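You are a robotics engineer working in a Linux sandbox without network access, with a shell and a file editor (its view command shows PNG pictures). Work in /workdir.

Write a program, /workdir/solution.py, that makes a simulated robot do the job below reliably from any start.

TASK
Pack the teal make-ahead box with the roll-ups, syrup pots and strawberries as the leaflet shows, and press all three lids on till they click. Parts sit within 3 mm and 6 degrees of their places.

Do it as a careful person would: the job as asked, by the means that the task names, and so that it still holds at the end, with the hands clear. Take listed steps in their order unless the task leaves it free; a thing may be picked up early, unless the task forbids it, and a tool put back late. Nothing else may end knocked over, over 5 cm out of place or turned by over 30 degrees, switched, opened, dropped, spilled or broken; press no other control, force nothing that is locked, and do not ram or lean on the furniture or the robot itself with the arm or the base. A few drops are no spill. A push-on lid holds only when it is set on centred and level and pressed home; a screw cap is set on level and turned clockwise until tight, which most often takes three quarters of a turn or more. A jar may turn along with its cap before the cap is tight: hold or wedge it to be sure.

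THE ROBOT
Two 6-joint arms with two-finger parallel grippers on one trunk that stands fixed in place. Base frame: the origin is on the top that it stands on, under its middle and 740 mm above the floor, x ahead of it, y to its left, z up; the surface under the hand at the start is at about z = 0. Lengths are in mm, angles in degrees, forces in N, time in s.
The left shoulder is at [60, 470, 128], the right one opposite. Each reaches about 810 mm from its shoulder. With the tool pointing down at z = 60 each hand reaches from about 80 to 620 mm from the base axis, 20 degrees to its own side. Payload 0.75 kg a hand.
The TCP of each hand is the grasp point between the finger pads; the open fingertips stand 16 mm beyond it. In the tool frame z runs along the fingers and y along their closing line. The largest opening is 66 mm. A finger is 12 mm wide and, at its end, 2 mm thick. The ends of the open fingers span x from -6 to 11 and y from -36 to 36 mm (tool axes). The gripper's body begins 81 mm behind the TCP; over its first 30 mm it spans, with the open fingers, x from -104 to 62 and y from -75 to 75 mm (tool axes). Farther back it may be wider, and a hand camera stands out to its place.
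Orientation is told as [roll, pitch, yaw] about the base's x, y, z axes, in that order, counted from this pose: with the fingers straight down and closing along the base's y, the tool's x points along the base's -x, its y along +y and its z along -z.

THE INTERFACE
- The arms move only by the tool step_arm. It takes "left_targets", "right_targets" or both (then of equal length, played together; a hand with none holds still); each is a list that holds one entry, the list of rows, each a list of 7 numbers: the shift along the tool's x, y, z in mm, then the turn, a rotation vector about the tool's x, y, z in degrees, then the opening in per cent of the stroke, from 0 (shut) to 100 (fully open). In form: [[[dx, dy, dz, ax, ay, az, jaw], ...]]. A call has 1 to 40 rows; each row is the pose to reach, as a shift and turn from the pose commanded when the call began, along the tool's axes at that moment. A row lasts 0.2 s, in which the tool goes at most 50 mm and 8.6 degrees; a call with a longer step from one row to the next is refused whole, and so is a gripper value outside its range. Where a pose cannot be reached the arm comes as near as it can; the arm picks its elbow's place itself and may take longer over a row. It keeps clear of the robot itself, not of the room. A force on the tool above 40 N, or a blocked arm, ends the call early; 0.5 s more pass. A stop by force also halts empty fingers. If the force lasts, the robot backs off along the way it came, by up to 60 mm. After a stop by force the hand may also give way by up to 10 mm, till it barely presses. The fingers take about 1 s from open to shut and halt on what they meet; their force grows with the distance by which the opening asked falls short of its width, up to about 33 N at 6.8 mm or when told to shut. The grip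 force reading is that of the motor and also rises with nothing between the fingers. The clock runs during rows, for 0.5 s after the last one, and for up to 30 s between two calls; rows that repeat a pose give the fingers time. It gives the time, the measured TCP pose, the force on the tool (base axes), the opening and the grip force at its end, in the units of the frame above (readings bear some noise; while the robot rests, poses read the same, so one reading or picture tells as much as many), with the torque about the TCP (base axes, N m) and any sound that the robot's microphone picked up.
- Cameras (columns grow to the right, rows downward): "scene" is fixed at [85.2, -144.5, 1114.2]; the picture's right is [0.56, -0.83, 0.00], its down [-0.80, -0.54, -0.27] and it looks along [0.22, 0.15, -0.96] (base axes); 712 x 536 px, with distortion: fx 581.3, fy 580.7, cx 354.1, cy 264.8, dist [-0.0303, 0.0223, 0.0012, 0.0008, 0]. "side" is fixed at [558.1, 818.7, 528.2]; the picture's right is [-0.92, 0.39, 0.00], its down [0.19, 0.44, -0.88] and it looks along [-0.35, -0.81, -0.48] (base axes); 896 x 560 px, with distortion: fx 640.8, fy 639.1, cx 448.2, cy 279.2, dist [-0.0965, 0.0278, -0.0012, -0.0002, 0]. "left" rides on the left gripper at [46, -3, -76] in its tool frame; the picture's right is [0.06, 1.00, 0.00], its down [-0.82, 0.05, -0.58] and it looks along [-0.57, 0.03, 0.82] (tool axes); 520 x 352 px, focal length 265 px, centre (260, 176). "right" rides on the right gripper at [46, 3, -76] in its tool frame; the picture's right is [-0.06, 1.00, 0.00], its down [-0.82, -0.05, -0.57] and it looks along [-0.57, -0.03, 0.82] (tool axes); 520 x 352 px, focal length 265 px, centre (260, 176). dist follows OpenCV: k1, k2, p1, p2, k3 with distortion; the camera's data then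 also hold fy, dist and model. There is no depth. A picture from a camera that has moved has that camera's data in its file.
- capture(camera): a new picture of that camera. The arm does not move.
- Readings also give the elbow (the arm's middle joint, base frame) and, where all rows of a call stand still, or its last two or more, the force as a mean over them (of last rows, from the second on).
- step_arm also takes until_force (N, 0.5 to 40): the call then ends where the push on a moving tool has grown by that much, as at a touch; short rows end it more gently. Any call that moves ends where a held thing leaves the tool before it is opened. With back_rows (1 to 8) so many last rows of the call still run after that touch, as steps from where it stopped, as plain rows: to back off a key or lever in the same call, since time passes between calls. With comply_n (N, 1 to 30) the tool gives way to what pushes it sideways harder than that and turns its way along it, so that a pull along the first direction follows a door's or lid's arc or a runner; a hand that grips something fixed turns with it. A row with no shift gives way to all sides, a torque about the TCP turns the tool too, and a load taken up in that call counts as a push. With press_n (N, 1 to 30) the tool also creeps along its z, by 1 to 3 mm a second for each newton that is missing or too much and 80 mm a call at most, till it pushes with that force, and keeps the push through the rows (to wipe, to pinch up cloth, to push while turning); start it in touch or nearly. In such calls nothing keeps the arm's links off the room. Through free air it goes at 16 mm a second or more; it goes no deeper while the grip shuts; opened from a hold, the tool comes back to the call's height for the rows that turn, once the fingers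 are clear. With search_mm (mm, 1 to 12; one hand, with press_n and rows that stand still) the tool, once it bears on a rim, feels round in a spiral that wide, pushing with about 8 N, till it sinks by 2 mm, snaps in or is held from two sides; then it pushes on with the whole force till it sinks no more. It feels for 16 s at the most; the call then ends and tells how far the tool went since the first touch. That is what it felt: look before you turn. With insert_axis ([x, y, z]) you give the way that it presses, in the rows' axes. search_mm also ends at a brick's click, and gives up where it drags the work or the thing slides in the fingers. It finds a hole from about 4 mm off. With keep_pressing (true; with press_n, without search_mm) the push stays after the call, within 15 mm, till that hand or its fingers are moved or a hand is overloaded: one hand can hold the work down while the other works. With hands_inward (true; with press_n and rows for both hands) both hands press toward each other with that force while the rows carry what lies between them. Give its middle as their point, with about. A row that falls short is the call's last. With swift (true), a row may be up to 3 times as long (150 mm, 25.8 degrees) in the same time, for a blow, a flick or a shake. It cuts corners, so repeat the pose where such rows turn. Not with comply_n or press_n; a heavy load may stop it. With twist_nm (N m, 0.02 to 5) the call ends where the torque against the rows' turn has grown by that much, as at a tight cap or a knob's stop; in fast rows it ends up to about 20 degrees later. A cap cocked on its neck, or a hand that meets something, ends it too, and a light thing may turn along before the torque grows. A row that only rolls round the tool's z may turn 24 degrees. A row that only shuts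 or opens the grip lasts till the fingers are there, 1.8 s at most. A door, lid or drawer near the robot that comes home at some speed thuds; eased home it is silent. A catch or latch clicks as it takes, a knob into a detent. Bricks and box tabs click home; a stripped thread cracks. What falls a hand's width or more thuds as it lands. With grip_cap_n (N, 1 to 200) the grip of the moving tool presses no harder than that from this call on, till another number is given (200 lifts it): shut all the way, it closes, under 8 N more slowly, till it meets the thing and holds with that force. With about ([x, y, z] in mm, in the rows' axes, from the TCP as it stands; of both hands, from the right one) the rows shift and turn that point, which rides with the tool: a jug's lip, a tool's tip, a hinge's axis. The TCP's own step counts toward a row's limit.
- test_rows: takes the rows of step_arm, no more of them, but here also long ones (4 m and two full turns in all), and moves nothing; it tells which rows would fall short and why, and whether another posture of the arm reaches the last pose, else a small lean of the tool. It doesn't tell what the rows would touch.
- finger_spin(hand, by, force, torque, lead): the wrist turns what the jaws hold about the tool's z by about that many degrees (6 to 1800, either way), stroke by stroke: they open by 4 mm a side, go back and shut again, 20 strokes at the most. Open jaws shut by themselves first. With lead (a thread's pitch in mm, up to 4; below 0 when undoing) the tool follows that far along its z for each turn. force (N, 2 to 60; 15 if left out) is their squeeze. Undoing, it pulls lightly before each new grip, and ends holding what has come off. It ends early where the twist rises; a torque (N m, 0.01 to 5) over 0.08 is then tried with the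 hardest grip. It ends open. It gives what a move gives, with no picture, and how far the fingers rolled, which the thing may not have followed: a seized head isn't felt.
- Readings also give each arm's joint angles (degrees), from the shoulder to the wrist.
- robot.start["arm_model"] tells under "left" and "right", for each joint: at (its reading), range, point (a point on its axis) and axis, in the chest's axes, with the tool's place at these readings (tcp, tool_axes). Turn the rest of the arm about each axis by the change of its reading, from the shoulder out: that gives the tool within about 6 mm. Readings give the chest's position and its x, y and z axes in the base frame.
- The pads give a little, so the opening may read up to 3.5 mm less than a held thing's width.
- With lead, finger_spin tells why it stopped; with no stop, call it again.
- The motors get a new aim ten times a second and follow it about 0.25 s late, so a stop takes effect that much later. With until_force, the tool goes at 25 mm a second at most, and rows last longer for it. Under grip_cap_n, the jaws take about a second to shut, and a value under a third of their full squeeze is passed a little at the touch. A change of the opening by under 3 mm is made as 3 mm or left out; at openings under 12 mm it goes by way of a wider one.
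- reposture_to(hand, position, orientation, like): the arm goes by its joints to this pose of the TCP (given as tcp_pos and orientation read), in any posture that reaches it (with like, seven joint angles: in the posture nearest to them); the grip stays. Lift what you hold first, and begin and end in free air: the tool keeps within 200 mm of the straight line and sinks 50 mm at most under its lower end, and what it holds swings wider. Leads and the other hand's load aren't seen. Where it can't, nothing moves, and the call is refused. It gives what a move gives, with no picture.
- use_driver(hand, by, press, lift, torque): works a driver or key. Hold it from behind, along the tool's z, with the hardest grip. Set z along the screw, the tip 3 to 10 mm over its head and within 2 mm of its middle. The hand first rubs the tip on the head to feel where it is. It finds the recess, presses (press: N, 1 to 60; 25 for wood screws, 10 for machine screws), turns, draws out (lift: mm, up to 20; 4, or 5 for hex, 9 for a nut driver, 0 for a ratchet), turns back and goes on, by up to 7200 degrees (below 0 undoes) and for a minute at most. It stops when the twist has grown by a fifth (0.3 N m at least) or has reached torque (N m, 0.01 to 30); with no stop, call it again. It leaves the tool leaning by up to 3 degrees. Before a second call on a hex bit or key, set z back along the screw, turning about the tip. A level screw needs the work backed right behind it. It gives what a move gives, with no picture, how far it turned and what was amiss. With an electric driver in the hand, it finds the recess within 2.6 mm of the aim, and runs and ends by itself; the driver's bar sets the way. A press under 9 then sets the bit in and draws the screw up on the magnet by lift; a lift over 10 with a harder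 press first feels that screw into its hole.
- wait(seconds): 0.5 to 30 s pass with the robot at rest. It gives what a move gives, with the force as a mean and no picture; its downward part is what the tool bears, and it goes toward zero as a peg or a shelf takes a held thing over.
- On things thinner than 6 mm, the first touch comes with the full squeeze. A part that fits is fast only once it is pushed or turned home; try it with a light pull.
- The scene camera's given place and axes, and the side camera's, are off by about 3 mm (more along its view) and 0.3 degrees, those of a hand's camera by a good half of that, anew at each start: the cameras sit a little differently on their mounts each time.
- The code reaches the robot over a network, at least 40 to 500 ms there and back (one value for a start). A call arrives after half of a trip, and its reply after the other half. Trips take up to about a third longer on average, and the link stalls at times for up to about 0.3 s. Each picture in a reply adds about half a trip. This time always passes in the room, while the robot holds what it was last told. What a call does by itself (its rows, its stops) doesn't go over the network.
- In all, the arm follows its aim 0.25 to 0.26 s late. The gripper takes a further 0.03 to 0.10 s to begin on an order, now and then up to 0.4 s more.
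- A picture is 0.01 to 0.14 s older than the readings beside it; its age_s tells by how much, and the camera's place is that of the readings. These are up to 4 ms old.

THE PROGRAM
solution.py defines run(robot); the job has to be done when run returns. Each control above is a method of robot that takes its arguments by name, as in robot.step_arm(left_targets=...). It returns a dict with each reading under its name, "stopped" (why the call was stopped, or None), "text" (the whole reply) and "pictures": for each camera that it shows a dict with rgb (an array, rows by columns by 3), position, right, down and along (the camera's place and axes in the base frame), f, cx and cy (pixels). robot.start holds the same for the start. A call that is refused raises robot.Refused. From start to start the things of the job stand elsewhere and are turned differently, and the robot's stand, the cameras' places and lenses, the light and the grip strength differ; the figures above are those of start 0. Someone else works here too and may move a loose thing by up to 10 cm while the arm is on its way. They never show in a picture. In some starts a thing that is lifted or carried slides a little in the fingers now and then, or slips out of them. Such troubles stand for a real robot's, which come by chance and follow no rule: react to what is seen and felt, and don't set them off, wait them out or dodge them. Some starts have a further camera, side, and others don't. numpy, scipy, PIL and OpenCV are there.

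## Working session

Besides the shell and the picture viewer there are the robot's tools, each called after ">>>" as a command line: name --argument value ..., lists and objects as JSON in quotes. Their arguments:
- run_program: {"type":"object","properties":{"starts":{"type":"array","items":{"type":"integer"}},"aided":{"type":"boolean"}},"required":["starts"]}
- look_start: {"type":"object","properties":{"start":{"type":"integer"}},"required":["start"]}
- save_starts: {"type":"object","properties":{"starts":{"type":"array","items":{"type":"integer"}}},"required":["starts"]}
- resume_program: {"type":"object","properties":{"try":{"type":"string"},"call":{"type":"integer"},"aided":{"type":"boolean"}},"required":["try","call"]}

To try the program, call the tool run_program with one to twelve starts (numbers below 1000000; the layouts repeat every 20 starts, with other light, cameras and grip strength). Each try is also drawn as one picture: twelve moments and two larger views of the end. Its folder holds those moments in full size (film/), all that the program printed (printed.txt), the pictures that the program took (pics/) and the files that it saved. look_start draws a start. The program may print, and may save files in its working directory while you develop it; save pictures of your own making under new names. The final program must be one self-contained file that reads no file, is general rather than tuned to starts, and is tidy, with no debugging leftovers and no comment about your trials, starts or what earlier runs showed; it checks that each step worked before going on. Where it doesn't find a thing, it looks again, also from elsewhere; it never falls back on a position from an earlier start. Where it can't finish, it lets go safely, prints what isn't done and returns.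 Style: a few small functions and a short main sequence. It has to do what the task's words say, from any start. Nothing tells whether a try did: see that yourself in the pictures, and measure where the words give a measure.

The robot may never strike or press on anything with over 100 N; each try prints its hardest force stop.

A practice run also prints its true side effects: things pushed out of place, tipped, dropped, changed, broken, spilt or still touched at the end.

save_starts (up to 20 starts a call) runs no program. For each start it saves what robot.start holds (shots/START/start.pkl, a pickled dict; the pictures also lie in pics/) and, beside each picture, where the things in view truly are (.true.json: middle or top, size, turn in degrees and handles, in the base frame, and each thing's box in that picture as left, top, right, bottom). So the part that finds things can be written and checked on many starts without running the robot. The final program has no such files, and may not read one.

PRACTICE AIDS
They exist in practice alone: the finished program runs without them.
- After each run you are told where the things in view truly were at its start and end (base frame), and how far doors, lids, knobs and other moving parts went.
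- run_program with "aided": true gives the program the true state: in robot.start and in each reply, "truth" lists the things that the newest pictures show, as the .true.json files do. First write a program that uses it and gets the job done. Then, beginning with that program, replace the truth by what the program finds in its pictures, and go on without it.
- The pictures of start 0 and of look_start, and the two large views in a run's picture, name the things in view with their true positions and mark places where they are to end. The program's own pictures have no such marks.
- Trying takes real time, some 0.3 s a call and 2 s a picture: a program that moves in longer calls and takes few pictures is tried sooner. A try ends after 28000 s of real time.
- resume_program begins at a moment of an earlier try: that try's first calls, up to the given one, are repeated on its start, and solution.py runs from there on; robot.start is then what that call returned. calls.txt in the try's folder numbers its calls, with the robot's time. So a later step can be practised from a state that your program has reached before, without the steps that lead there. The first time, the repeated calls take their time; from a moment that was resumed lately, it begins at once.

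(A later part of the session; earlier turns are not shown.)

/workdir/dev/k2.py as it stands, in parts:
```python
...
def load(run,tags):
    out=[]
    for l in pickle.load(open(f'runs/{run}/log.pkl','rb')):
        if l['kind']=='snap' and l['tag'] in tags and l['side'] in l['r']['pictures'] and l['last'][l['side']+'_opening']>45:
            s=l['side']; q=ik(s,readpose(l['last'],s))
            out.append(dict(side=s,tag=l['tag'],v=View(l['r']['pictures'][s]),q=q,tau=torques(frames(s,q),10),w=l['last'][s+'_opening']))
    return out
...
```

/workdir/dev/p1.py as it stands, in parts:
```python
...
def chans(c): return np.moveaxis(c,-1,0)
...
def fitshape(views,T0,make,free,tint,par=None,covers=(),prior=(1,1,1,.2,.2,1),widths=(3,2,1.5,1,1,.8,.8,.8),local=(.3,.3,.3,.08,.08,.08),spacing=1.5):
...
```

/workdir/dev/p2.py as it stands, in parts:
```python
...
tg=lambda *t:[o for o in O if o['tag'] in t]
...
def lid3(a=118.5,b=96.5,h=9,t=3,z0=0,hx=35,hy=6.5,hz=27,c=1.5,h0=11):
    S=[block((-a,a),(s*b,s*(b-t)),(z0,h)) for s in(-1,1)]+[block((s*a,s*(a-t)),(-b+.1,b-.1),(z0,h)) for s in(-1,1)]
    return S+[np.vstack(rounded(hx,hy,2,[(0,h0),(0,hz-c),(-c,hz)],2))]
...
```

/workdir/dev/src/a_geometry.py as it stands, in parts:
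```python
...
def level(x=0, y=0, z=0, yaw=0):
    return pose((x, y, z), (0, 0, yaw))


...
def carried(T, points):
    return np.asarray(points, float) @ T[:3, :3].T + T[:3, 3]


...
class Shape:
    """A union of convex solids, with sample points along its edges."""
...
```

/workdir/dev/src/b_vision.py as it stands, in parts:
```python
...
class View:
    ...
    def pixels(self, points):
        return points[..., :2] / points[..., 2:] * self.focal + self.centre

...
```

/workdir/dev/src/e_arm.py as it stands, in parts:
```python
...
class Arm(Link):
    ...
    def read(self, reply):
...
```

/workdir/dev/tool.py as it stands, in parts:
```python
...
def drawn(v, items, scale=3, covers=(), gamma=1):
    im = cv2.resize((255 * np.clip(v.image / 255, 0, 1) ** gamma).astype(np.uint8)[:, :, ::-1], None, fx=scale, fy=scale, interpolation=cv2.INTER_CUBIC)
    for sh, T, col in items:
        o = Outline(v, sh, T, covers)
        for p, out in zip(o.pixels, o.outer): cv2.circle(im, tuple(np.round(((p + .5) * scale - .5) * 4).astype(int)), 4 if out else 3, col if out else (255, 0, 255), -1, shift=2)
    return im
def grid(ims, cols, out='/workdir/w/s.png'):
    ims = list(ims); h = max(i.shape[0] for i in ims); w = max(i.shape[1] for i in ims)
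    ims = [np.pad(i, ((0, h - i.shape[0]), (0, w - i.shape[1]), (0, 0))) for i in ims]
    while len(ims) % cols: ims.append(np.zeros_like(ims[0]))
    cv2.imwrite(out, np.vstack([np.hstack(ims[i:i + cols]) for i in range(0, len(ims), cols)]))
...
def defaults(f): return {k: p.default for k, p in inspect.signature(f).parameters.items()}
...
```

View /workdir/w/s.png

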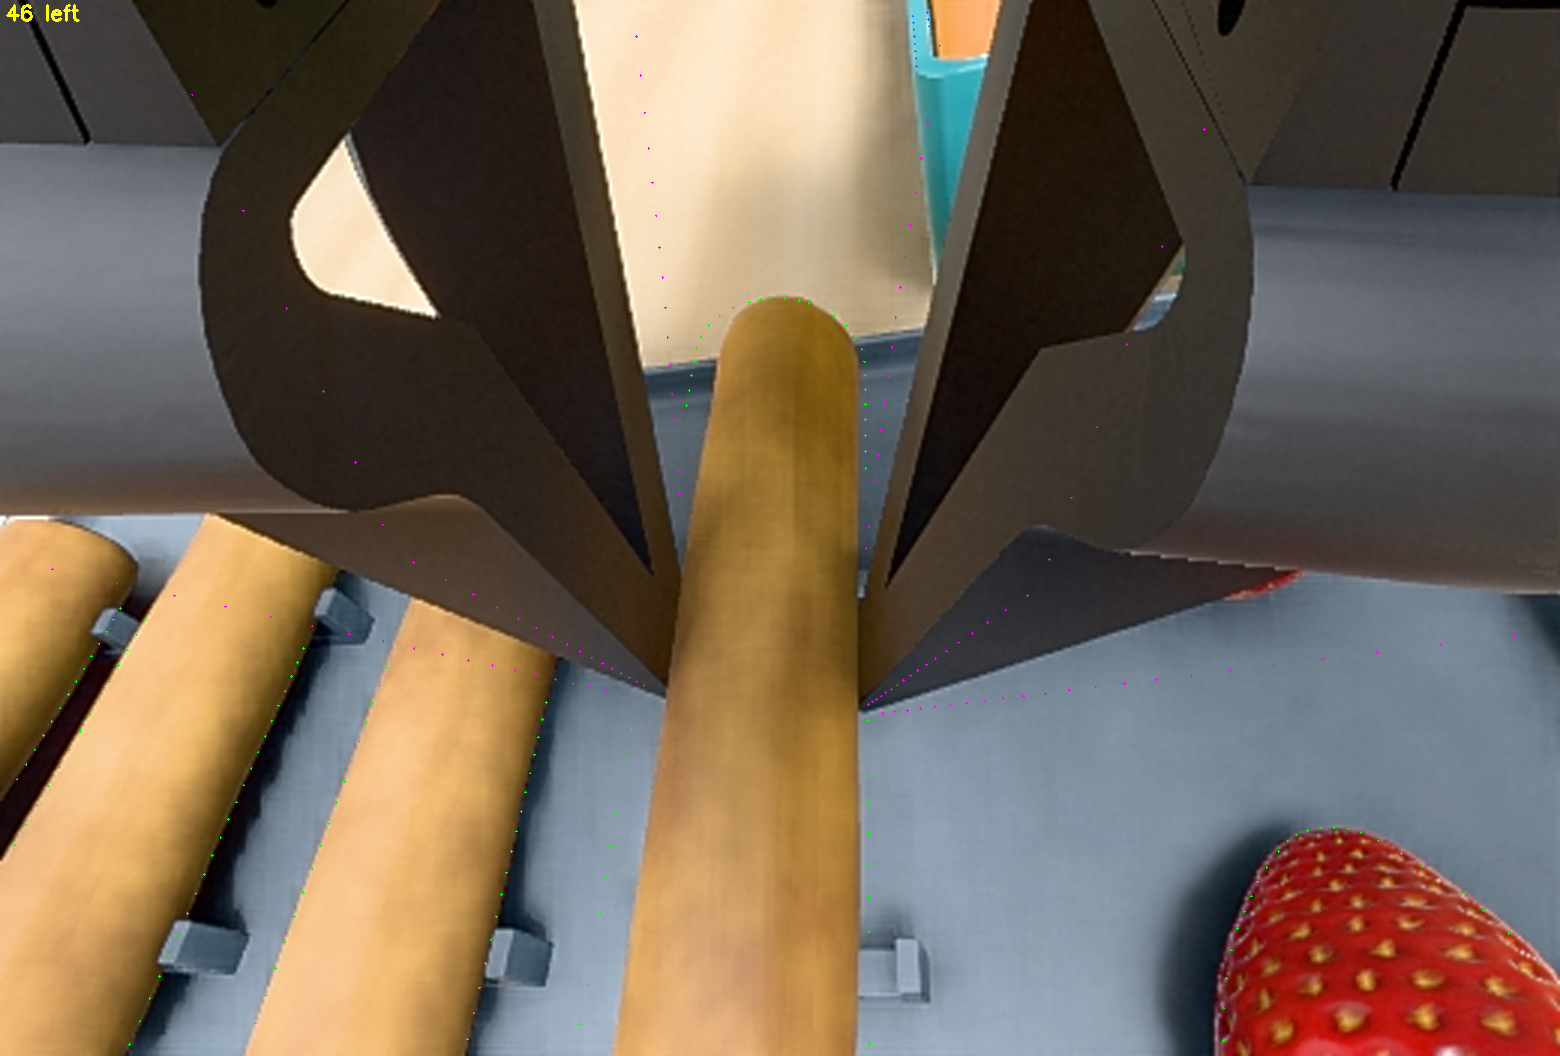

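```bash
cd /workdir; sed -n '453,600p' runs/010_start13/printed.txt | grep -vE '^(left|right|chest|clock)' | grep -v '^$' | sed -E 's/[a-z -]+( NO)? ERR\([^)]*\);?//g' | cut -c1-220
```

```text
  t=391 r (97.0 -277.1 18.4 | -105.4 tilt 1.6) o47.0 F[-0.6, -0.6, 5.0] g7.9 {'grip_cap_n': 8}  TOOK pot lid opening 47.0 off [-0.31 -0.   -1.55  0.    0.    0.  ]
  t=393 r (96.9 -276.6 43.5 | -105.6 tilt 1.8) o47.0 F[-0.9, 0.2, -1.7] g7.7    miss [-0.1  0.5  0.1  0.1 -0.4 -0.2]
LOOK 106 right 0.1s: pot lid d[ 0.6 -0.2 -1.5 -0.1 -0.2  0. ]
  t=398 r (242.7 -81.8 89.5 | -90.1 tilt 0.7) o47.0 F[-1.3, -2.4, -0.2] g7.6    miss [-0.4  0.1  0.1  0.1 -0.   0.3]
LOOK 107 left 0.6s: short divider NO; box d[-0.3  4.   0.4  0.2  1.   0.5] ERR(1.6 -4.6 -3.3|0.0); pot lid d[ 1.4  0.  -3.1 -0.4 -1.6 -0. ] ERR(-0.7 -4.6 -2.1|0.0)
LOOK 108 right 0.5s: strawberry NO; box d[-4.9 -1.8  2.1  0.9  0.6 -0.1]; pot lid d[-1.6  0.3  3.4  0.9  2.2 -0.1]
   in hand [ 0.18  0.05 -0.2   0.22 -0.43  0.14]
  t=400 r (244.6 -78.2 79.1 | -90.0 tilt 1.3) o47.0 F[1.4, -0.5, 0.9] g8.3    miss [ 0.4 -0.5  0.7 -0.1  0.2 -0.1]
  t=402 r (243.6 -77.9 67.0 | -89.9 tilt 1.3) o47.0 F[-0.1, 0.3, 2.0] g8.1    miss [-0.6 -0.3  0.6 -0.   0.1  0. ]
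  t=403 r (243.6 -77.9 60.5 | -90.2 tilt 1.5) o47.0 F[0.7, 0.3, 0.0] g8.6    miss [-0.6 -0.2  0.2  0.2  0.1 -0.3]
  t=404 r (243.7 -77.7 55.3 | -89.9 tilt 1.4) o47.0 F[0.4, 0.0, 1.4] g7.8    miss [-0.5 -0.1 -0.1  0.1  0.1  0.1]
LOOK 109 left 0.6s: box d[ 5.1  0.9 -1.3 -0.7 -0.6 -0. ] ERR(0.4 -4.6 -2.9|-0.1)
LOOK 110 right 0.5s: syrup pot NO; box d[-4.9 -0.3  2.5 -0.5  0.7 -0. ]
   TRUE in box pot lid (82.0 46.0 35.8 | 13.0 tilt 0.0) t2 (446.0 68.0 3.8 | -13.0 tilt 0.0) t0
   est in box (83.1 45.4 38.7 | 15.1 tilt 1.2)
  t=407 r (244.8 -75.6 47.8 | -89.5 tilt 0.6) o47.2 F[-2.6, -4.9, 7.9] g8.9    miss [-0.8  2.   5.2  0.5 -0.2  0.4]
LOOK 111 left 0.5s: box d[ 4.7 -0.9 -2.5  0.4 -0.6 -0. ] ERR(-0.9 -4.2 -3.0|-0.2); pot lid d[ 0.6 -0.2  1.6 -0.6 -2.3  0. ]
LOOK 112 right 0.4s: syrup pot NO; box d[-4.3 -0.2  3.7 -0.7  0.5  0. ]; pot lid d[ 0.4 -0.2  0.9  0.2  2.7  0. ]
   TRUE in box pot lid (81.0 47.0 31.8 | 13.0 tilt 0.0) t1 (446.0 68.0 3.8 | -13.0 tilt 0.0) t0
  t=410 r (245.0 -75.4 43.7 | -89.8 tilt 0.3) o55.1 F[-1.6, -1.9, 2.6] g0.1   
  t=412 r (244.7 -74.5 104.0 | -89.7 tilt 0.2) o55.1 F[0.2, 0.9, -1.6] g0.1    miss [-0.   1.1  0.3 -0.1  0.1  0.1]
  t=413 r (244.7 -102.9 129.5 | -90.4 tilt 0.5) o66.1 F[1.5, 3.0, -0.5] g0.2    miss [ 0.4  0.3 -0.8 -0.3  0.  -0.2]
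LOOK 113 right 0.6s: strawberry NO; strawberry NO; box d[-0.8  0.8  0.2  1.3 -1.1 -0.3]; pot lid d[ 1.2 -0.8  5.8  0.2  1.2 -0.3] ERR(-1.5 -2.0 3.2|0.0)
PLACED pot lid [ 1.15  0.09  3.68 -0.9   3.32  0.12]
   TRUE in box pot lid (82.0 47.0 30.8 | 12.0 tilt 0.0) t0 (446.0 68.0 3.8 | -13.0 tilt 0.0) t0
  t=415 r (245.0 -76.0 85.2 | -90.3 tilt 0.3) o51.3 F[0.4, -0.8, -0.2] g0.0    miss [ 0.5  2.5 -0.2  0.3  0.  -0. ]
  t=417 r (244.3 -79.5 68.1 | -90.3 tilt 0.2) o27.4 F[-0.5, 1.2, 1.6] g0.0    miss [-0.2 -1.1 -0.3  0.1 -0.2 -0. ]
  t=418 r (244.0 -79.1 63.2 | -90.4 tilt 0.2) o12.2 F[-0.2, -1.0, 0.0] g0.0    miss [-0.5 -0.7 -0.2 -0.2  0.  -0.1]
  t=420 r (244.5 -77.8 57.9 | -90.3 tilt 0.2) o11.5 F[-0.2, -0.7, 4.9] g0.9    miss [0.  0.7 0.5 0.2 0.1 0. ]
  t=425 r (245.3 -76.2 56.3 | -90.3 tilt 1.1) o10.6 F[-2.9, -5.2, 21.3] g2.6 {'press_n': 20}  ['heard: snap']clock: 425.2
heard: snap
LOOK 114 left 0.5s: pot lid d[-6.7  2.8 -1.6 -0.3 -0.3 -0. ] ERR(-0.7 4.4 2.7|0.0)
  t=427 r (242.9 -80.8 57.8 | -90.4 tilt 0.7) o9.5 F[-1.2, -1.6, -0.9] g0.0   
  t=428 r (247.3 -84.7 111.5 | -91.1 tilt 1.6) o9.5 F[0.4, 0.0, -2.4] g0.0   
  t=429 r (243.2 -104.5 144.2 | -90.5 tilt 0.7) o66.1 F[1.6, 3.5, -0.1] g0.0    miss [-1.2 -1.1 -1.2 -0.7  0.2 -0.2]
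LOOK 115 right 0.6s: strawberry NO; strawberry NO; pot lid d[ 4.9 -2.4 -1.8 -0.4 -0.   0.2]
   TRUE in box pot lid (81.0 47.0 29.8 | 12.0 tilt 0.0) t0 (446.0 68.0 3.8 | -13.0 tilt 0.0) t0
===== pot lid cost 0.25 turn 285 gap 34.0
  t=434 r (233.4 -448.7 117.5 | -176.4 tilt 0.5) o66.1 F[0.5, 0.8, -0.3] g0.0    miss [0.9 0.2 0.2 0.2 0.4 0.1]
LOOK 116 right 0.1s:
  t=436 r (267.4 -445.9 67.5 | -176.5 tilt 0.2) o66.1 F[0.1, 0.4, 2.8] g0.0    miss [-0.2 -0.1 -0.2  0.2  0.1 -0. ]
LOOK 117 right 0.1s:
  t=437 r (267.7 -445.8 36.3 | -176.5 tilt 0.2) o66.1 F[0.6, -0.5, 2.1] g0.0    miss [ 0.2 -0.1  0.  -0.1 -0.1  0. ]
  t=439 r (268.1 -445.5 23.4 | -176.3 tilt 0.1) o66.1 F[0.0, -1.0, 1.6] g0.1    miss [0.6 0.2 0.6 0.  0.1 0.1]
  t=445 r (268.1 -449.5 22.3 | -176.9 tilt 0.4) o50.8 F[1.3, -3.7, 3.2] g6.0 {'grip_cap_n': 8}  TOOK pot lid opening 50.8 off [ 0.45  0.   -0.55 -0.   -0.04 -0.  ]
  t=447 r (268.3 -449.0 47.8 | -177.1 tilt 0.4) o33.3 F[-0.6, 0.1, -1.9] g0.1    miss [ 0.2  0.5  0.5  0.  -0.  -0.2]
LOOK 118 right 0.1s:
  t=452 r (151.2 -76.6 86.4 | -90.2 tilt 2.1) o0.0 F[-0.5, -2.2, -0.6] g23.6    miss [ 1.6 -1.1 -3.8 -0.4 -0.5  0.1]
LOOK 119 left 0.6s: box d[ 4.5 -0.7 -3.2 -0.6  0.6  0.2] ERR(-1.5 -3.4 -3.7|-0.1);
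LOOK 120 right 0.4s: box d[-3.7 -0.3  1.6  0.5  0.2  0.1];
   in hand [ 0.45  0.   -0.55 -0.   -0.04 -0.  ]
  t=455 r (149.2 -77.0 75.9 | -90.1 tilt 1.7) o0.0 F[0.5, 0.3, 1.6] g23.4    miss [ 0.2  0.2  0.3 -0.4 -0.3 -0.1]
  t=456 r (148.9 -77.0 63.2 | -89.9 tilt 1.5) o0.0 F[0.1, 0.2, 0.2] g23.7    miss [-0.1  0.2 -0.4  0.1 -0.1  0.1]
  t=458 r (149.2 -77.1 57.5 | -90.1 tilt 1.4) o0.0 F[0.1, 0.9, 1.5] g23.1    miss [ 0.2  0.1 -0.   0.1  0.1 -0.1]
  t=459 r (149.2 -77.2 52.9 | -90.1 tilt 1.4) o0.0 F[0.3, 0.7, 1.7] g23.8    miss [ 0.2  0.   0.3  0.1  0.1 -0.1]
LOOK 121 left 0.6s:
LOOK 122 right 0.4s:
   TRUE in box pot lid (81.0 47.0 29.8 | 12.0 tilt 0.0) t0 (445.0 67.0 3.8 | -10.0 tilt 0.0) t0
   est in box (83.2 -46.9 38.8 | 74.9 tilt 0.3)
  t=462 r (149.4 -76.4 51.1 | -90.2 tilt 1.8) o0.0 F[-1.0, -7.6, 23.4] g23.1    miss [ 0.2  1.2 11.1  0.6 -0.4 -0.1]
LOOK 123 left 0.5s: box d[ 3.3  0.3 -2.1 -0.1 -0.5 -0.1] ERR(-1.6 -4.3 -3.8|-0.2);
LOOK 124 right 0.4s: box d[-2.8 -0.8  1.2  1.1  0.4 -0. ] ERR(-2.4 -1.5 -2.6|-0.2);
   TRUE in box pot lid (82.0 47.0 29.8 | 12.0 tilt 0.0) t0 (446.0 67.0 3.8 | -10.0 tilt 0.0) t0
  t=464 r (160.8 -73.9 54.4 | -91.1 tilt 3.1) o54.7 F[2.6, -3.8, 26.9] g0.0   
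  t=467 r (158.2 -76.3 114.9 | -91.4 tilt 3.1) o55.3 F[0.3, 0.5, -1.6] g0.1    miss [-0.9  0.4  0.6  0.   0.  -0.3]
  t=468 r (148.2 -103.9 126.1 | -90.3 tilt 1.8) o66.1 F[0.0, 3.5, -1.4] g0.0    miss [ 0.5 -0.6  0.4  0.   0.3 -0.1]
LOOK 125 right 0.6s: strawberry NO; box d[-2.2  0.6  0.4 -0.3 -0.1  0.1];
PLACED pot lid [11.31  5.52 12.6   2.13  0.68 -1.02]
   TRUE in box pot lid (82.0 47.0 29.8 | 12.0 tilt 0.0) t0 (446.0 67.0 3.8 | -10.0 tilt 0.0) t0
  t=470 r (159.7 -72.8 88.9 | -91.0 tilt 0.2) o50.9 F[-0.7, -1.0, 0.8] g0.1    miss [-1.3  1.2  0.7  0.1  0.1  0.1]
  t=472 r (160.7 -74.5 70.8 | -91.1 tilt 0.1) o27.0 F[-0.4, 0.4, 1.9] g0.1    miss [-0.4 -0.5 -0.4 -0.  -0.1  0. ]
  t=473 r (161.4 -74.1 66.4 | -91.1 tilt 0.2) o12.1 F[-0.7, 0.5, 2.1] g0.1    miss [ 0.4 -0.1  0.1 -0.1  0.1 -0. ]
  t=474 r (161.3 -74.6 59.9 | -91.4 tilt 0.1) o14.0 F[-1.0, -0.6, 1.7] g1.1    miss [ 0.3 -0.6 -0.3 -0.1  0.  -0.3]
  t=480 r (170.1 -67.7 47.9 | -92.2 tilt 2.1) o9.5 F[3.4, 0.4, 21.4] g0.1 {'press_n': 20}  clock: 479.7
LOOK 126 left 0.4s:
  t=481 r (165.2 -74.8 48.6 | -91.9 tilt 0.4) o9.7 F[2.3, 3.9, 1.1] g0.1   
  t=482 r (164.2 -80.0 100.3 | -92.2 tilt 2.0) o10.1 F[-0.1, 0.2, -2.7] g0.1   
  t=484 r (160.2 -99.4 147.6 | -91.2 tilt 0.5) o65.5 F[1.3, 2.6, -0.5] g0.0    miss [-0.4 -0.4 -0.6 -0.5 -0.2 -0.1]
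LOOK 127 right 0.6s:
   TRUE in box pot lid (82.0 47.0 29.8 | 12.0 tilt 0.0) t0 (446.0 67.0 3.8 | -10.0 tilt 0.0) t0
```

```bash
cd /workdir; python dev/lv.py 010 107,108,109,110 2 1.7
```

```text
(no output)
```

View /workdir/w/s.png

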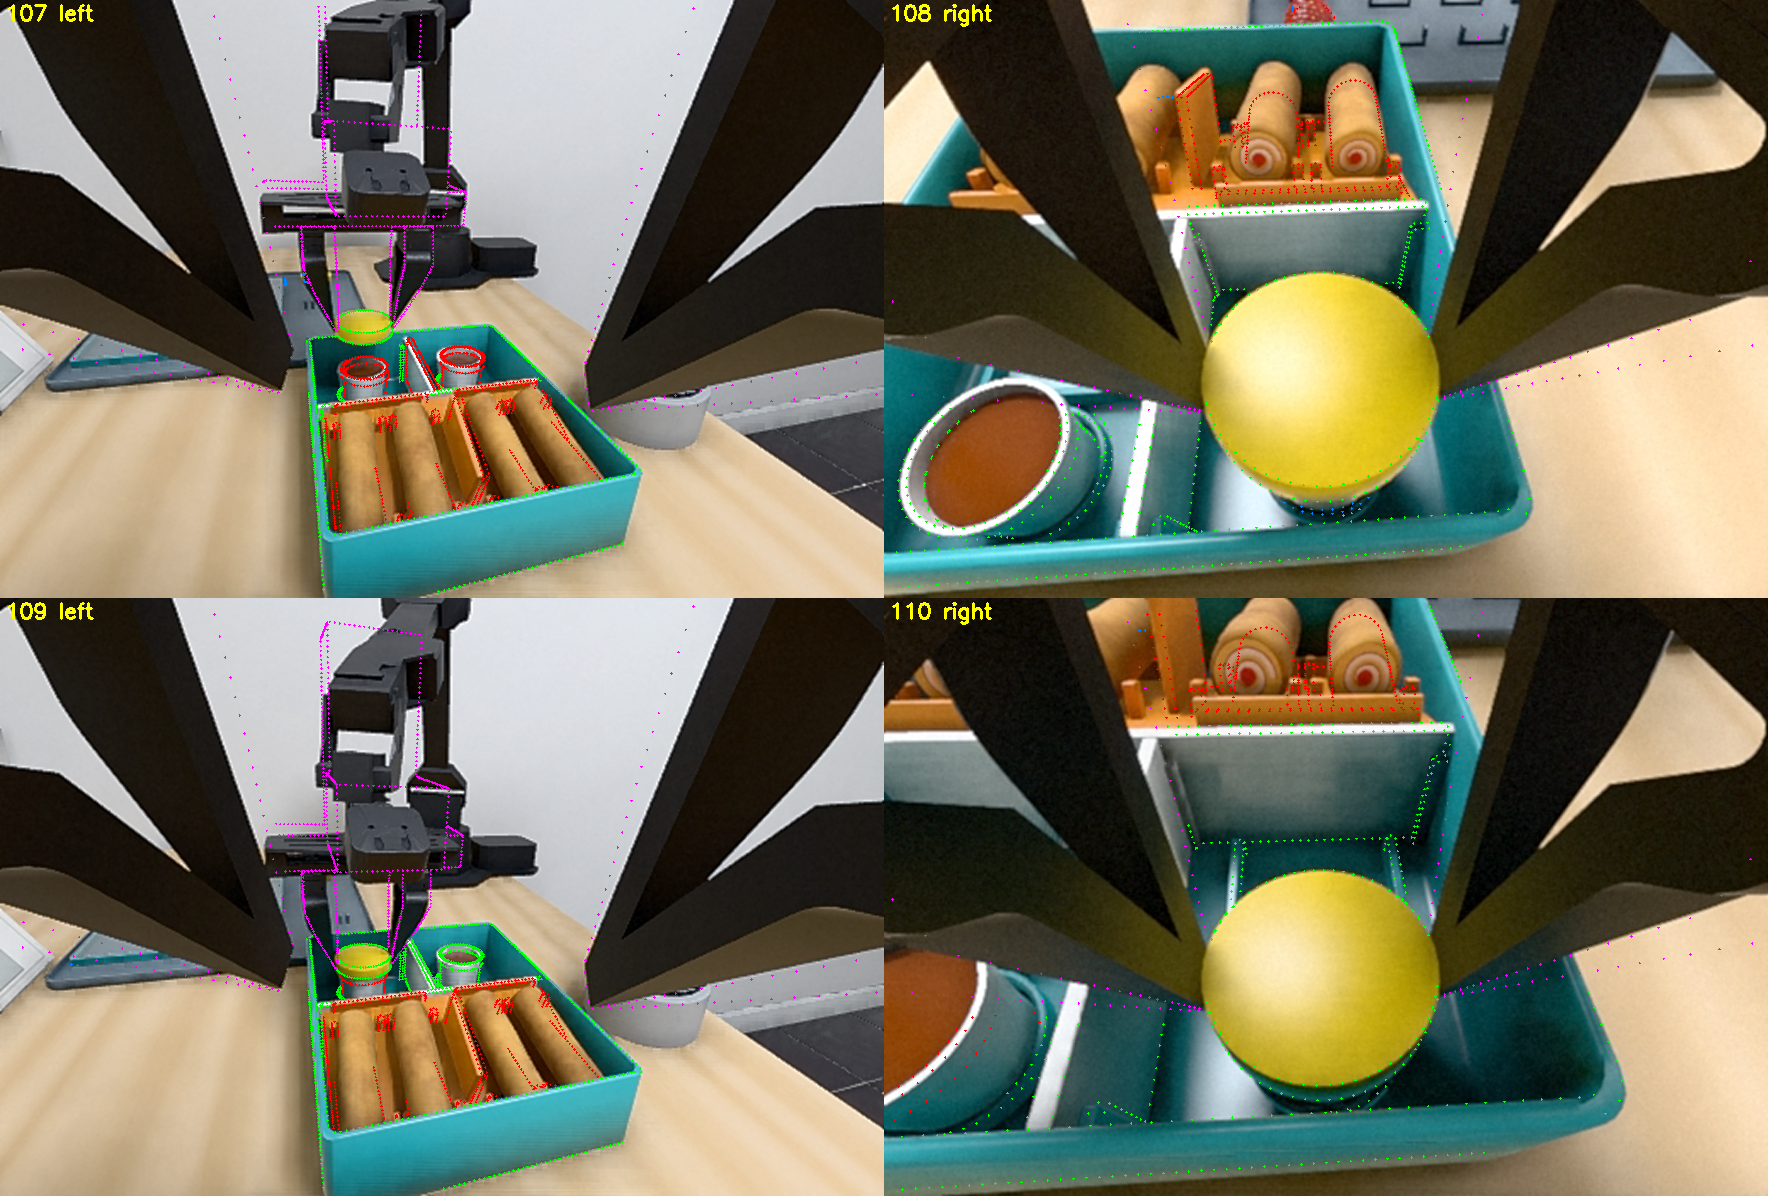

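```bash
cd /workdir; cat dev/tool.py dev/p1.py dev/p4.py; python - <<'E'
import pickle
l=pickle.load(open('/workdir/runs/008_start13/log.pkl','rb'))
print(type(l), len(l)); 
from collections import Counter
print(l[0].keys()); print(Counter(e.get('tag') for e in l))
E
```

```text
"""development helpers"""
import sys, pickle, glob, inspect, time
import numpy as np, cv2
np.set_printoptions(precision=2, suppress=True, linewidth=220)
for f in sorted(glob.glob('/workdir/dev/old/src0/*.py')): exec(compile(open(f).read(), f, 'exec'))
R0 = np.diag([-1., 1., -1.])
def readpose(r, side):
    T = np.eye(4); T[:3, :3] = Rotation.from_euler('xyz', r[side + '_orientation'], degrees=True).as_matrix() @ R0; T[:3, 3] = r[side + '_tcp_pos']; return T
def campose(p):
    T = np.eye(4); T[:3, :3] = Rotation.from_matrix(np.c_[p['right'], p['down'], p['along']]).as_matrix(); T[:3, 3] = p['position']; return T
def drawn(v, items, scale=3, covers=(), gamma=1):
    im = cv2.resize((255 * np.clip(v.image / 255, 0, 1) ** gamma).astype(np.uint8)[:, :, ::-1], None, fx=scale, fy=scale, interpolation=cv2.INTER_CUBIC)
    for sh, T, col in items:
        o = Outline(v, sh, T, covers)
        for p, out in zip(o.pixels, o.outer): cv2.circle(im, tuple(np.round(((p + .5) * scale - .5) * 4).astype(int)), 4 if out else 3, col if out else (255, 0, 255), -1, shift=2)
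    return im
def grid(ims, cols, out='/workdir/w/s.png'):
    ims = list(ims); h = max(i.shape[0] for i in ims); w = max(i.shape[1] for i in ims)
    ims = [np.pad(i, ((0, h - i.shape[0]), (0, w - i.shape[1]), (0, 0))) for i in ims]
    while len(ims) % cols: ims.append(np.zeros_like(ims[0]))
    cv2.imwrite(out, np.vstack([np.hstack(ims[i:i + cols]) for i in range(0, len(ims), cols)]))
def sig(*s): return np.diag(np.square(np.array(s, float)))
def corr(v, sh, tint, T, covers=(), width=1.):
    o = Outline(v, sh, T, covers)
    if len(o.index) < 3: return None
    off, st = o.evidence(v, tint, int(max(6, 3 * width))); vote = st * np.exp(-.5 * (off / width) ** 2); tot = vote.sum(1)
    return o, (vote * off).sum(1) / (tot + 1e-9), o.weight * tot / (tot + .15)
def sens(make, par, free, sh, spacing):
    """motion of each sample of sh per unit of each parameter (through the edge's end points)"""
    S0 = make(**par); P0 = np.vstack(S0); ab = np.zeros((len(sh.points), 3)); base = 0; rows = []; pts = []
    for s in S0:
        h = ConvexHull(s); nn = h.equations[:, :3]
        for i, tri in enumerate(h.simplices):
            for c, j in enumerate(h.neighbors[i]):
                if j > i and nn[i] @ nn[j] < .9999:
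                    a, b = np.delete(tri, c); n = max(1, round(norm(s[a] - s[b]) / spacing))
                    rows += [(a + base, b + base, (m + .5) / n) for m in range(n)]
        base += len(s)
    rows = np.array(rows); a, b, t = rows[:, 0].astype(int), rows[:, 1].astype(int), rows[:, 2:]
    from scipy.spatial import cKDTree
    k = cKDTree(P0[a] * (1 - t) + P0[b] * t).query(sh.points)[1]; a, b, t = a[k], b[k], t[k]
    D = []
    for f in free:
        d = (np.vstack(make(**{**par, f: par[f] + .01})) - P0) / .01; D.append(d[a] * (1 - t) + d[b] * t)
    return D
def defaults(f): return {k: p.default for k, p in inspect.signature(f).parameters.items()}
def bundle(obs, poses, priors, make, par, free, tint, iters=6, spacing=2., widths=None, psig=3., only_outer=False):
    """obs: (view, group, covers, extra kwargs of make); poses[group], priors[group]=(T0,cov)"""
    par = dict(par); par0 = dict(par); groups = list(poses); ng = len(free); N = ng + 6 * len(groups)
    for it in range(iters):
        width = widths[it] if widths is not None else 1.
        A = np.zeros((N, N)); b = np.zeros(N); cache = {}; rs = []; sh_ = []
        A[:ng, :ng] += np.eye(ng) / psig ** 2; b[:ng] -= np.array([par[f] - par0[f] for f in free]) / psig ** 2
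        for g in groups:
            k = ng + 6 * groups.index(g); F = inv(priors[g][1]); A[k:k + 6, k:k + 6] += F; b[k:k + 6] -= F @ twist(inv(priors[g][0]) @ poses[g])
        for v, g, covers, kw in obs:
            key = tuple(kw.items())
            if key not in cache:
                sh = Shape(make(**{**par, **kw}), spacing); cache[key] = sh, sens(make, {**par, **kw}, free, sh, spacing)
            sh, D = cache[key]; c = corr(v, sh, tint, poses[g], covers, width)
            if c is None: continue
            o, r, w = c
            if only_outer: w = w * o.outer
            J = np.zeros((len(r), N)); k = ng + 6 * groups.index(g); J[:, k:k + 6] = o.slopes
            for m, d in enumerate(D): J[:, m] = (o.slopes[:, :3] * d[o.index]).sum(1)
            rs.append(np.sqrt((w * r * r).sum() / (w.sum() + 1e-9))); sh_.append(w.sum() / o.weight.sum()); w = w / (15 * width ** 2)
            A += J.T @ (J * w[:, None]); b += J.T @ (w * r)
        d = np.linalg.solve(A, b) * 1.3
        for f, dd in zip(free, d): par[f] += dd
        for k, g in enumerate(groups): poses[g] = nudged(poses[g], d[ng + 6 * k:ng + 6 * k + 6])
    sd = np.sqrt(np.diag(inv(A)))[:ng]
    print(', '.join(f'{f}={par[f]:.2f}({s:.2f})' for f, s in zip(free, sd)), '| rms %.3f share %.2f' % (np.mean(rs), np.mean(sh_)))
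    return par
ARG=__import__('sys').argv[1:]; __import__('sys').argv[1:]=[]; exec(open('dev/k2.py').read())
x,bpar,TF=pickle.load(open('w/kin12.pkl','rb'))
O=load('005_start12',('box','rparts','lparts'))+load('006_start12',('fing',))
for o in O:
    o['C']=camera(o,x[3:21] if o['side']=='left' else x[21:],TF[o['side']]); o['cov']=[(fing(o['w']),TF[o['side']],1.)]
def chans(c): return np.moveaxis(c,-1,0)
def white(c): return np.log(c.min(-1)+20)
def warm(c): r,g,b=chans(c); return 2.5*(r-b)/(r+b+20)
def red(c): r,g,b=chans(c); return 2.5*(r-g)/(r+g+20)
def yellow(c): r,g,b=chans(c); return 2.5*(g-b)/(g+b+20)
def plate(a=50,t=2,h=46,cx=3,cz=3,r=.5):
    return np.array([(s*x,k*y,z) for s in(-1,1) for k in(-1,1) for x,y,z in((a-cx,t,0),(a,t,cz),(a,t,h))])
def short(a=50,t=2,h=46,cx=3,cz=3): return [plate(a,t,h,cx,cz)]
def long_(a=88.5,t=2,h=46,cx=3,cz=3,g=2.6,rt=2.8,ry=6,rz=36,z0=.2): return [plate(a,t,h,cx,cz)]+[block((s*g,s*(g+rt)),(-ry,ry),(z0,rz)) for s in(-1,1)]
def rack(a=54,b=86,t=3,fx=32,ft=2,h=40,r0=51,r1=53.8,ry0=10,ry1=84,rz=9,px=37,pw=3,pt=1.5,pz=11,p1=12,p2=43,p3=50,p4=81):
    S=[block((-a,a),(-b,b),(0,t)),block((-fx,fx),(-ft,ft),(1,h))]
    for s in(-1,1):
        for k in(-1,1):
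            S.append(block((s*r0,s*r1),(k*ry0,k*ry1),(1,rz)))
            S+=[block((s*px-pw,s*px+pw),(k*p-pt,k*p+pt),(1,pz)) for p in(p1,p2,p3,p4)]
    return S
def roll(a=47.5,r=12.7,e=2,f=2): return [lathe([(r-f,-a),(r,-a+e),(r,a-e),(r-f,a)])[:,[2,0,1]]+(0,0,13)]
def pot(r0=17,r1=20,r2=21,z1=29,h=33,ri=19.5,zs=24): return [lathe([(r0,0),(r1,z1+.5)]),lathe([(r2,z1),(r2,h)])]
def potlid(r=24,h=10,c=1,r0=24): return [lathe([(r0,0),(r,h-c),(r-c,h)])]
def berry(pitch=25,cx=0,cz=17,a0=6,a1=12,a2=15.5,a3=16.3,a4=15,a5=12.5,a6=9,a7=5,z0=-20,z7=21,z8=23):
    P=lathe([(a0,z0),(a1,-17),(a2,-11.5),(a3,-5),(a4,2),(a5,9),(a6,16),(a7,z7),(1.5,z8)],24)[:,[2,0,1]]
    return [carried(pose((cx,0,cz),(0,pitch,0)),P)]
def lid(a=118.5,b=96.5,h=12,t=2.5,hx=35,hy=6,hz=27,c=1.5):
    return [block((-a,a),(-b,b),(0,h)),np.vstack(rounded(hx,hy,2,[(0,h-1),(0,hz-c),(-c,hz)],2))]
def fitshape(views,T0,make,free,tint,par=None,covers=(),prior=(1,1,1,.2,.2,1),widths=(3,2,1.5,1,1,.8,.8,.8),local=(.3,.3,.3,.08,.08,.08),spacing=1.5):
    par=dict(par or defaults(make)); par0=dict(par); ng=len(free); Ts=[t.copy() for t in T0]; PL=inv(sig(*local))
    for width in widths:
        sh=Shape(make(**par),spacing); D=sens(make,par,free,sh,spacing); N=ng+6*len(Ts)
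        A=np.diag(np.r_[np.full(ng,1/9.),np.tile(1/np.square(prior),len(Ts))]); b=-A@np.r_[[par[f]-par0[f] for f in free],np.concatenate([twist(inv(a)@t) for a,t in zip(T0,Ts)])]; st=[]
        for o in views:
            for k,T in enumerate(Ts):
                cov=o['cov']+[(s,inv(o['C'])@t,1.) for s,t in covers]+[(sh,inv(o['C'])@t,1.) for j,t in enumerate(Ts) if j!=k]
                c=corr(o['v'],sh,tint,inv(o['C'])@T,cov,width)
                if c is None: continue
                ol,r,w=c; st.append((np.sqrt((w*r*r).sum()/(w.sum()+1e-9)),(w*ol.outer).sum()/((ol.weight*ol.outer).sum()+1e-9))); w=w/(15*width**2)
                Jg=np.zeros((len(r),N)); Jg[:,ng+6*k:ng+6*k+6]=J=ol.slopes
                for m,d in enumerate(D): Jg[:,m]=(J[:,:3]*d[ol.index]).sum(1)
                Hi=inv(J.T@(J*w[:,None])+PL); C=J.T@(Jg*w[:,None]); A+=Jg.T@(Jg*w[:,None])-C.T@Hi@C; b+=Jg.T@(w*r)-C.T@Hi@J.T@(w*r)
        d=np.linalg.solve(A,b)*1.3
        for f,dd in zip(free,d): par[f]+=dd
        Ts=[nudged(T,d[ng+6*k:ng+6*k+6]) for k,T in enumerate(Ts)]
    sd=np.sqrt(np.diag(inv(A)))
    print(make.__name__,', '.join(f'{f}={par[f]:.2f}({s:.2f})' for f,s in zip(free,sd)),'| rms,share',np.mean(st,0),[twist(inv(a)@t) for a,t in zip(T0,Ts)])
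    return par,Ts
def show(o,sh,Ts,scale=4,size=(160,120),covers=()):
    im=drawn(o['v'],[(sh,inv(o['C'])@T,(255,0,0)) for T in Ts],scale,o['cov']+[(s,inv(o['C'])@t,1.) for s,t in covers])
    c=o['v'].pixels(carried(inv(o['C'])@Ts[0],[0,0,15])); a=np.clip(c-np.array(size)/2,0,o['v'].size-size).astype(int)*scale
    return im[int(a[1]):int(a[1]+size[1]*scale),int(a[0]):int(a[0]+size[0]*scale)]
RP=[o for o in O if o['tag']=='rparts']; LP=[o for o in O if o['tag']=='lparts']
if ARG==['1']:
    ims=[]
    TL,TS=level(283,-260,4,-90),level(243,-225,4,-90)
    p,T=fitshape(RP[:9],[TS],short,'a t h cx cz'.split(),white,covers=[(Shape(long_()),TL)]); ims+=[show(RP[k],Shape(short(**p)),T,3,(220,140)) for k in(1,2,6)]
    p,T=fitshape(RP[:9],[TL],long_,'a t h cx cz g rt ry rz'.split(),white,covers=[(Shape(short()),TS)]); ims+=[show(RP[k],Shape(long_(**p)),T,3,(220,140)) for k in(2,5,8)]
    p,T=fitshape(RP[13:],[level(255,-425,4)],potlid,'r h c r0'.split(),yellow); ims+=[show(RP[k],Shape(potlid(**p)),T,3,(220,140)) for k in(13,14)]
    p,T=fitshape(RP[:14],[level(415,-315,4,-90)],lid,'a b h hx hy hz c'.split(),teal,covers=[(Shape(long_()),TL)]); ims+=[show(RP[k],Shape(lid(**p)),T,3,(220,140)) for k in(12,)]
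    ims+=[show(RP[k],Shape(lid(**p)),T,1.25,(520,336)) for k in(2,9,10)]
    grid(ims,3)
if ARG==['2']:
    ims=[]
    p,T=fitshape(LP[:6],[level(410,380,4,-90)],rack,list(defaults(rack)),warm,widths=(4,3,3,2,2,1.5,1,1,.8,.8,.8)); ims+=[show(LP[k],Shape(rack(**p)),T,2,(330,230)) for k in(1,3,4)]
    p,T=fitshape(LP[3:12],[level(xx,225,9,-90) for xx in(372,316,428,484)],roll,'a r e f'.split(),warm); ims+=[show(LP[k],Shape(roll(**p)),T,2,(330,230)) for k in(6,7,8)]
    p,T=fitshape(LP[8:],[level(253,yy,4.5,-90) for yy in(185,260)],berry,list(defaults(berry)),red,prior=(.3,.3,.3,.1,.1,2)); ims+=[show(LP[k],Shape(berry(**p)),T,4,(165,115)) for k in(9,10,11)]
    p,T=fitshape(LP[3:],[level(260,yy,4.5) for yy in(335,410)],pot,'r0 r1 r2 z1 h'.split(),white); ims+=[show(LP[k],Shape(pot(**p)),T,4,(165,115)) for k in(12,13,4)]
    grid(ims,3)
exec(open('dev/p2.py').read())
V=tg('berry','pot')
def berry2(pitch=20,yaw=-4,cx=0,cy=0,cz=14,a0=6,a1=12,a2=15.3,a3=16.3,a4=15.3,a5=12.8,a6=9,a7=5,z0=-20.5,z7=20.5,z8=22,sy=1,bend=0):
    P=lathe([(a0,z0),(a1,-17.5),(a2,-12),(a3,-5),(a4,2),(a5,9),(a6,16),(a7,z7),(1.5,z8)],24)[:,[2,0,1]]
    P=P*(1,1,sy); P[:,2]+=bend*(P[:,0]/20)**2
    return [carried(pose((cx,cy,cz),(0,0,yaw))@pose(turn=(0,pitch,0)),P)]
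for yy in ((185,),(260,),(185,260)):
    p,T=fitshape(V,[level(253,y,5.3,-90) for y in yy],berry2,'pitch yaw cx cy cz a0 a1 a2 a3 a4 a5 a6 a7 z0 z7 z8'.split(),red,prior=(.1,.1,.1,.1,.1,.3),widths=(3,3,2,2,1.5,1.5,1,1,1,1,1,1,1,1),local=(.3,.3,.3,.08,.08,.08))
    S=berry2(**p)[0]; print(S.min(0),S.max(0),S[S[:,0].argmin()],S[S[:,0].argmax()])
grid([show(V[k],Shape(berry2(**p)),T,5,(110,90)) for k in range(12)],4)
<class 'list'> 235
dict_keys(['kind', 'side', 'tag', 'p', 'R', 'r'])
Counter({'': 51, 'up': 50, 'pre': 40, 'box': 15, 'berry': 10, 'one': 10, 'slow': 10, 'hold': 10, 'force': 10, 'tiny': 10, 'rack': 7, 'lid': 7, 'pot': 5})
```

```bash
cd /workdir; cat dev/p2.py | head -12; python - <<'E'
import pickle, cv2, numpy as np
l=pickle.load(open('/workdir/runs/008_start13/log.pkl','rb'))
V=[e for e in l if e['tag']=='lid']; print(V[0]['r'].keys(), V[0]['kind'])
ims=[]
for e in V:
    r=e['r']; 
    if 'pictures' in r:
        p=list(r['pictures'].values())[0]; ims.append(cv2.resize(p['rgb'][::-1,::-1,::-1],None,fx=1.6,fy=1.6,interpolation=cv2.INTER_CUBIC))
print(len(ims))
if ims: cv2.imwrite('w/s.png',np.vstack([np.hstack(ims[0:2]),np.hstack(ims[2:4])]))
E
```

```text
AR2=__import__('sys').argv[1:]; __import__('sys').argv[1:]=[]; exec(open('dev/p1.py').read())
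x,bpar,TF=pickle.load(open('w/kin13b.pkl','rb'))
O=load('008_start13',('box','berry','pot','rack','lid'))
for o in O:
    o['C']=camera(o,x[3:21] if o['side']=='left' else x[21:],TF[o['side']]); o['cov']=[(fing(o['w']),TF[o['side']],1.)]
tg=lambda *t:[o for o in O if o['tag'] in t]
def lid2(a=118.5,b=96.5,h=9,t=3,z0=0,hx=35,hy=6.5,hz=27,c=1.5,h0=11):
    return wall(rounded(a,b,.01,[(0,z0),(0,h),(-t,h),(-t,z0)],1))+[np.vstack(rounded(hx,hy,2,[(0,h0),(0,hz-c),(-c,hz)],2))]
def lid3(a=118.5,b=96.5,h=9,t=3,z0=0,hx=35,hy=6.5,hz=27,c=1.5,h0=11):
    S=[block((-a,a),(s*b,s*(b-t)),(z0,h)) for s in(-1,1)]+[block((s*a,s*(a-t)),(-b+.1,b-.1),(z0,h)) for s in(-1,1)]
    return S+[np.vstack(rounded(hx,hy,2,[(0,h0),(0,hz-c),(-c,hz)],2))]
def rack2(a=54,b=86,t=3,fx=30,ft=2,h=40,r0=51,r1=53.9,ry0=12,ry1=81,rz=10,px=34,pw=2.85,pt=1.8,pz=13,p1=10.5,p2=41.7,p3=48.6,p4=79.8): return rack(a,b,t,fx,ft,h,r0,r1,ry0,ry1,rz,px,pw,pt,pz,p1,p2,p3,p4)
dict_keys(['stopped', 'text', 'taken', 'truth', 'pictures']) snap
7
```

View /workdir/w/s.png

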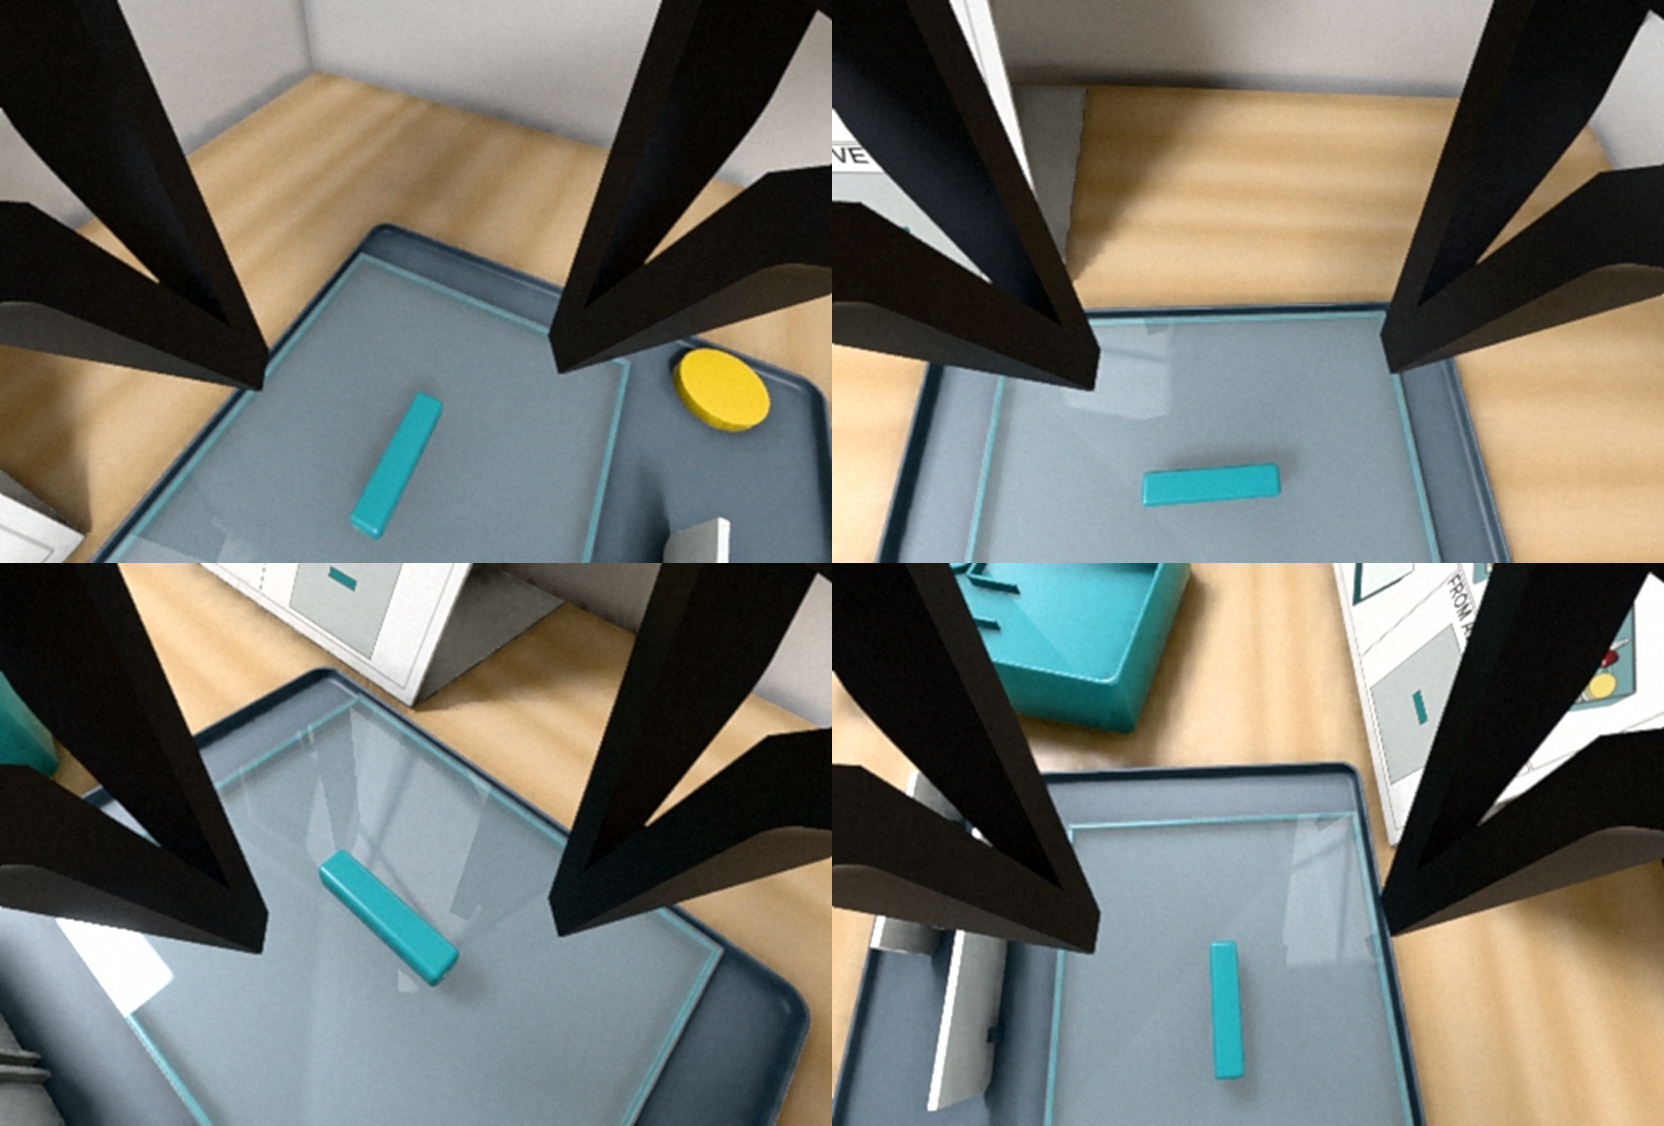

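```bash
cd /workdir; cat > dev/q2.py <<'E'
exec(open('dev/p2.py').read())
V=tg('lid')
def teal2(c): r,g,b=chans(c); return np.clip(9*((g+b)/2-r)/((g+b)/2+r+20),-.1,2.5)
for par in (dict(h=9,t=3),dict(h=7,t=2.5),dict(h=11,t=2.5)):
    p,T=fitshape(V,[level(415,-315,4.3,-90)],lid3,'a b h t z0 hx hy hz c h0'.split(),teal2,par={**defaults(lid3),**par},prior=(1,1,.2,.1,.1,1),widths=(3,2,2,1.5,1.5,1,1,1,.8,.8,.8))
sh=Shape(lid3(**p),4)
ims=[]
for k,pt in ((0,(118,96,5)),(0,(118,-96,5)),(2,(118,-96,5)),(3,(-118,96,5)),(2,(0,0,20)),(4,(-118,-96,5)),(5,(-118,96,5)),(6,(-118,-96,5))):
    o=V[k]; im=drawn(o['v'],[(sh,inv(o['C'])@T[0],(0,0,255))],6,o['cov'])
    c=o['v'].pixels(carried(inv(o['C'])@T[0],pt)); size=np.array((70,70)); a=np.clip(c-size/2,0,o['v'].size-size).astype(int)*6
    ims.append(im[a[1]:a[1]+420,a[0]:a[0]+420][::-1,::-1])
grid(ims,4)
E
python dev/q2.py
```

```text
lid3 a=118.34(0.22), b=96.56(0.18), h=10.70(0.41), t=2.36(0.11), z0=7.08(0.42), hx=34.55(0.16), hy=7.65(0.08), hz=26.75(2.14), c=1.74(2.14), h0=13.40(0.57) | rms,share [0.61 0.59] [array([ 3.16,  1.72,  0.05, -0.05,  0.14,  0.06])]
lid3 a=119.73(0.21), b=97.62(0.17), h=7.76(0.40), t=3.91(0.08), z0=7.70(0.41), hx=34.62(0.16), hy=7.65(0.08), hz=26.77(2.14), c=1.73(2.14), h0=13.47(0.57) | rms,share [0.46 0.64] [array([ 3.1 ,  1.64,  0.05, -0.12,  0.21, -0.01])]
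lid3 a=118.17(0.22), b=96.40(0.18), h=11.20(0.41), t=2.05(0.11), z0=6.90(0.42), hx=34.54(0.16), hy=7.65(0.08), hz=26.76(2.14), c=1.74(2.14), h0=13.43(0.57) | rms,share [0.63 0.59] [array([ 3.13,  1.75,  0.04, -0.01,  0.14,  0.06])]
```

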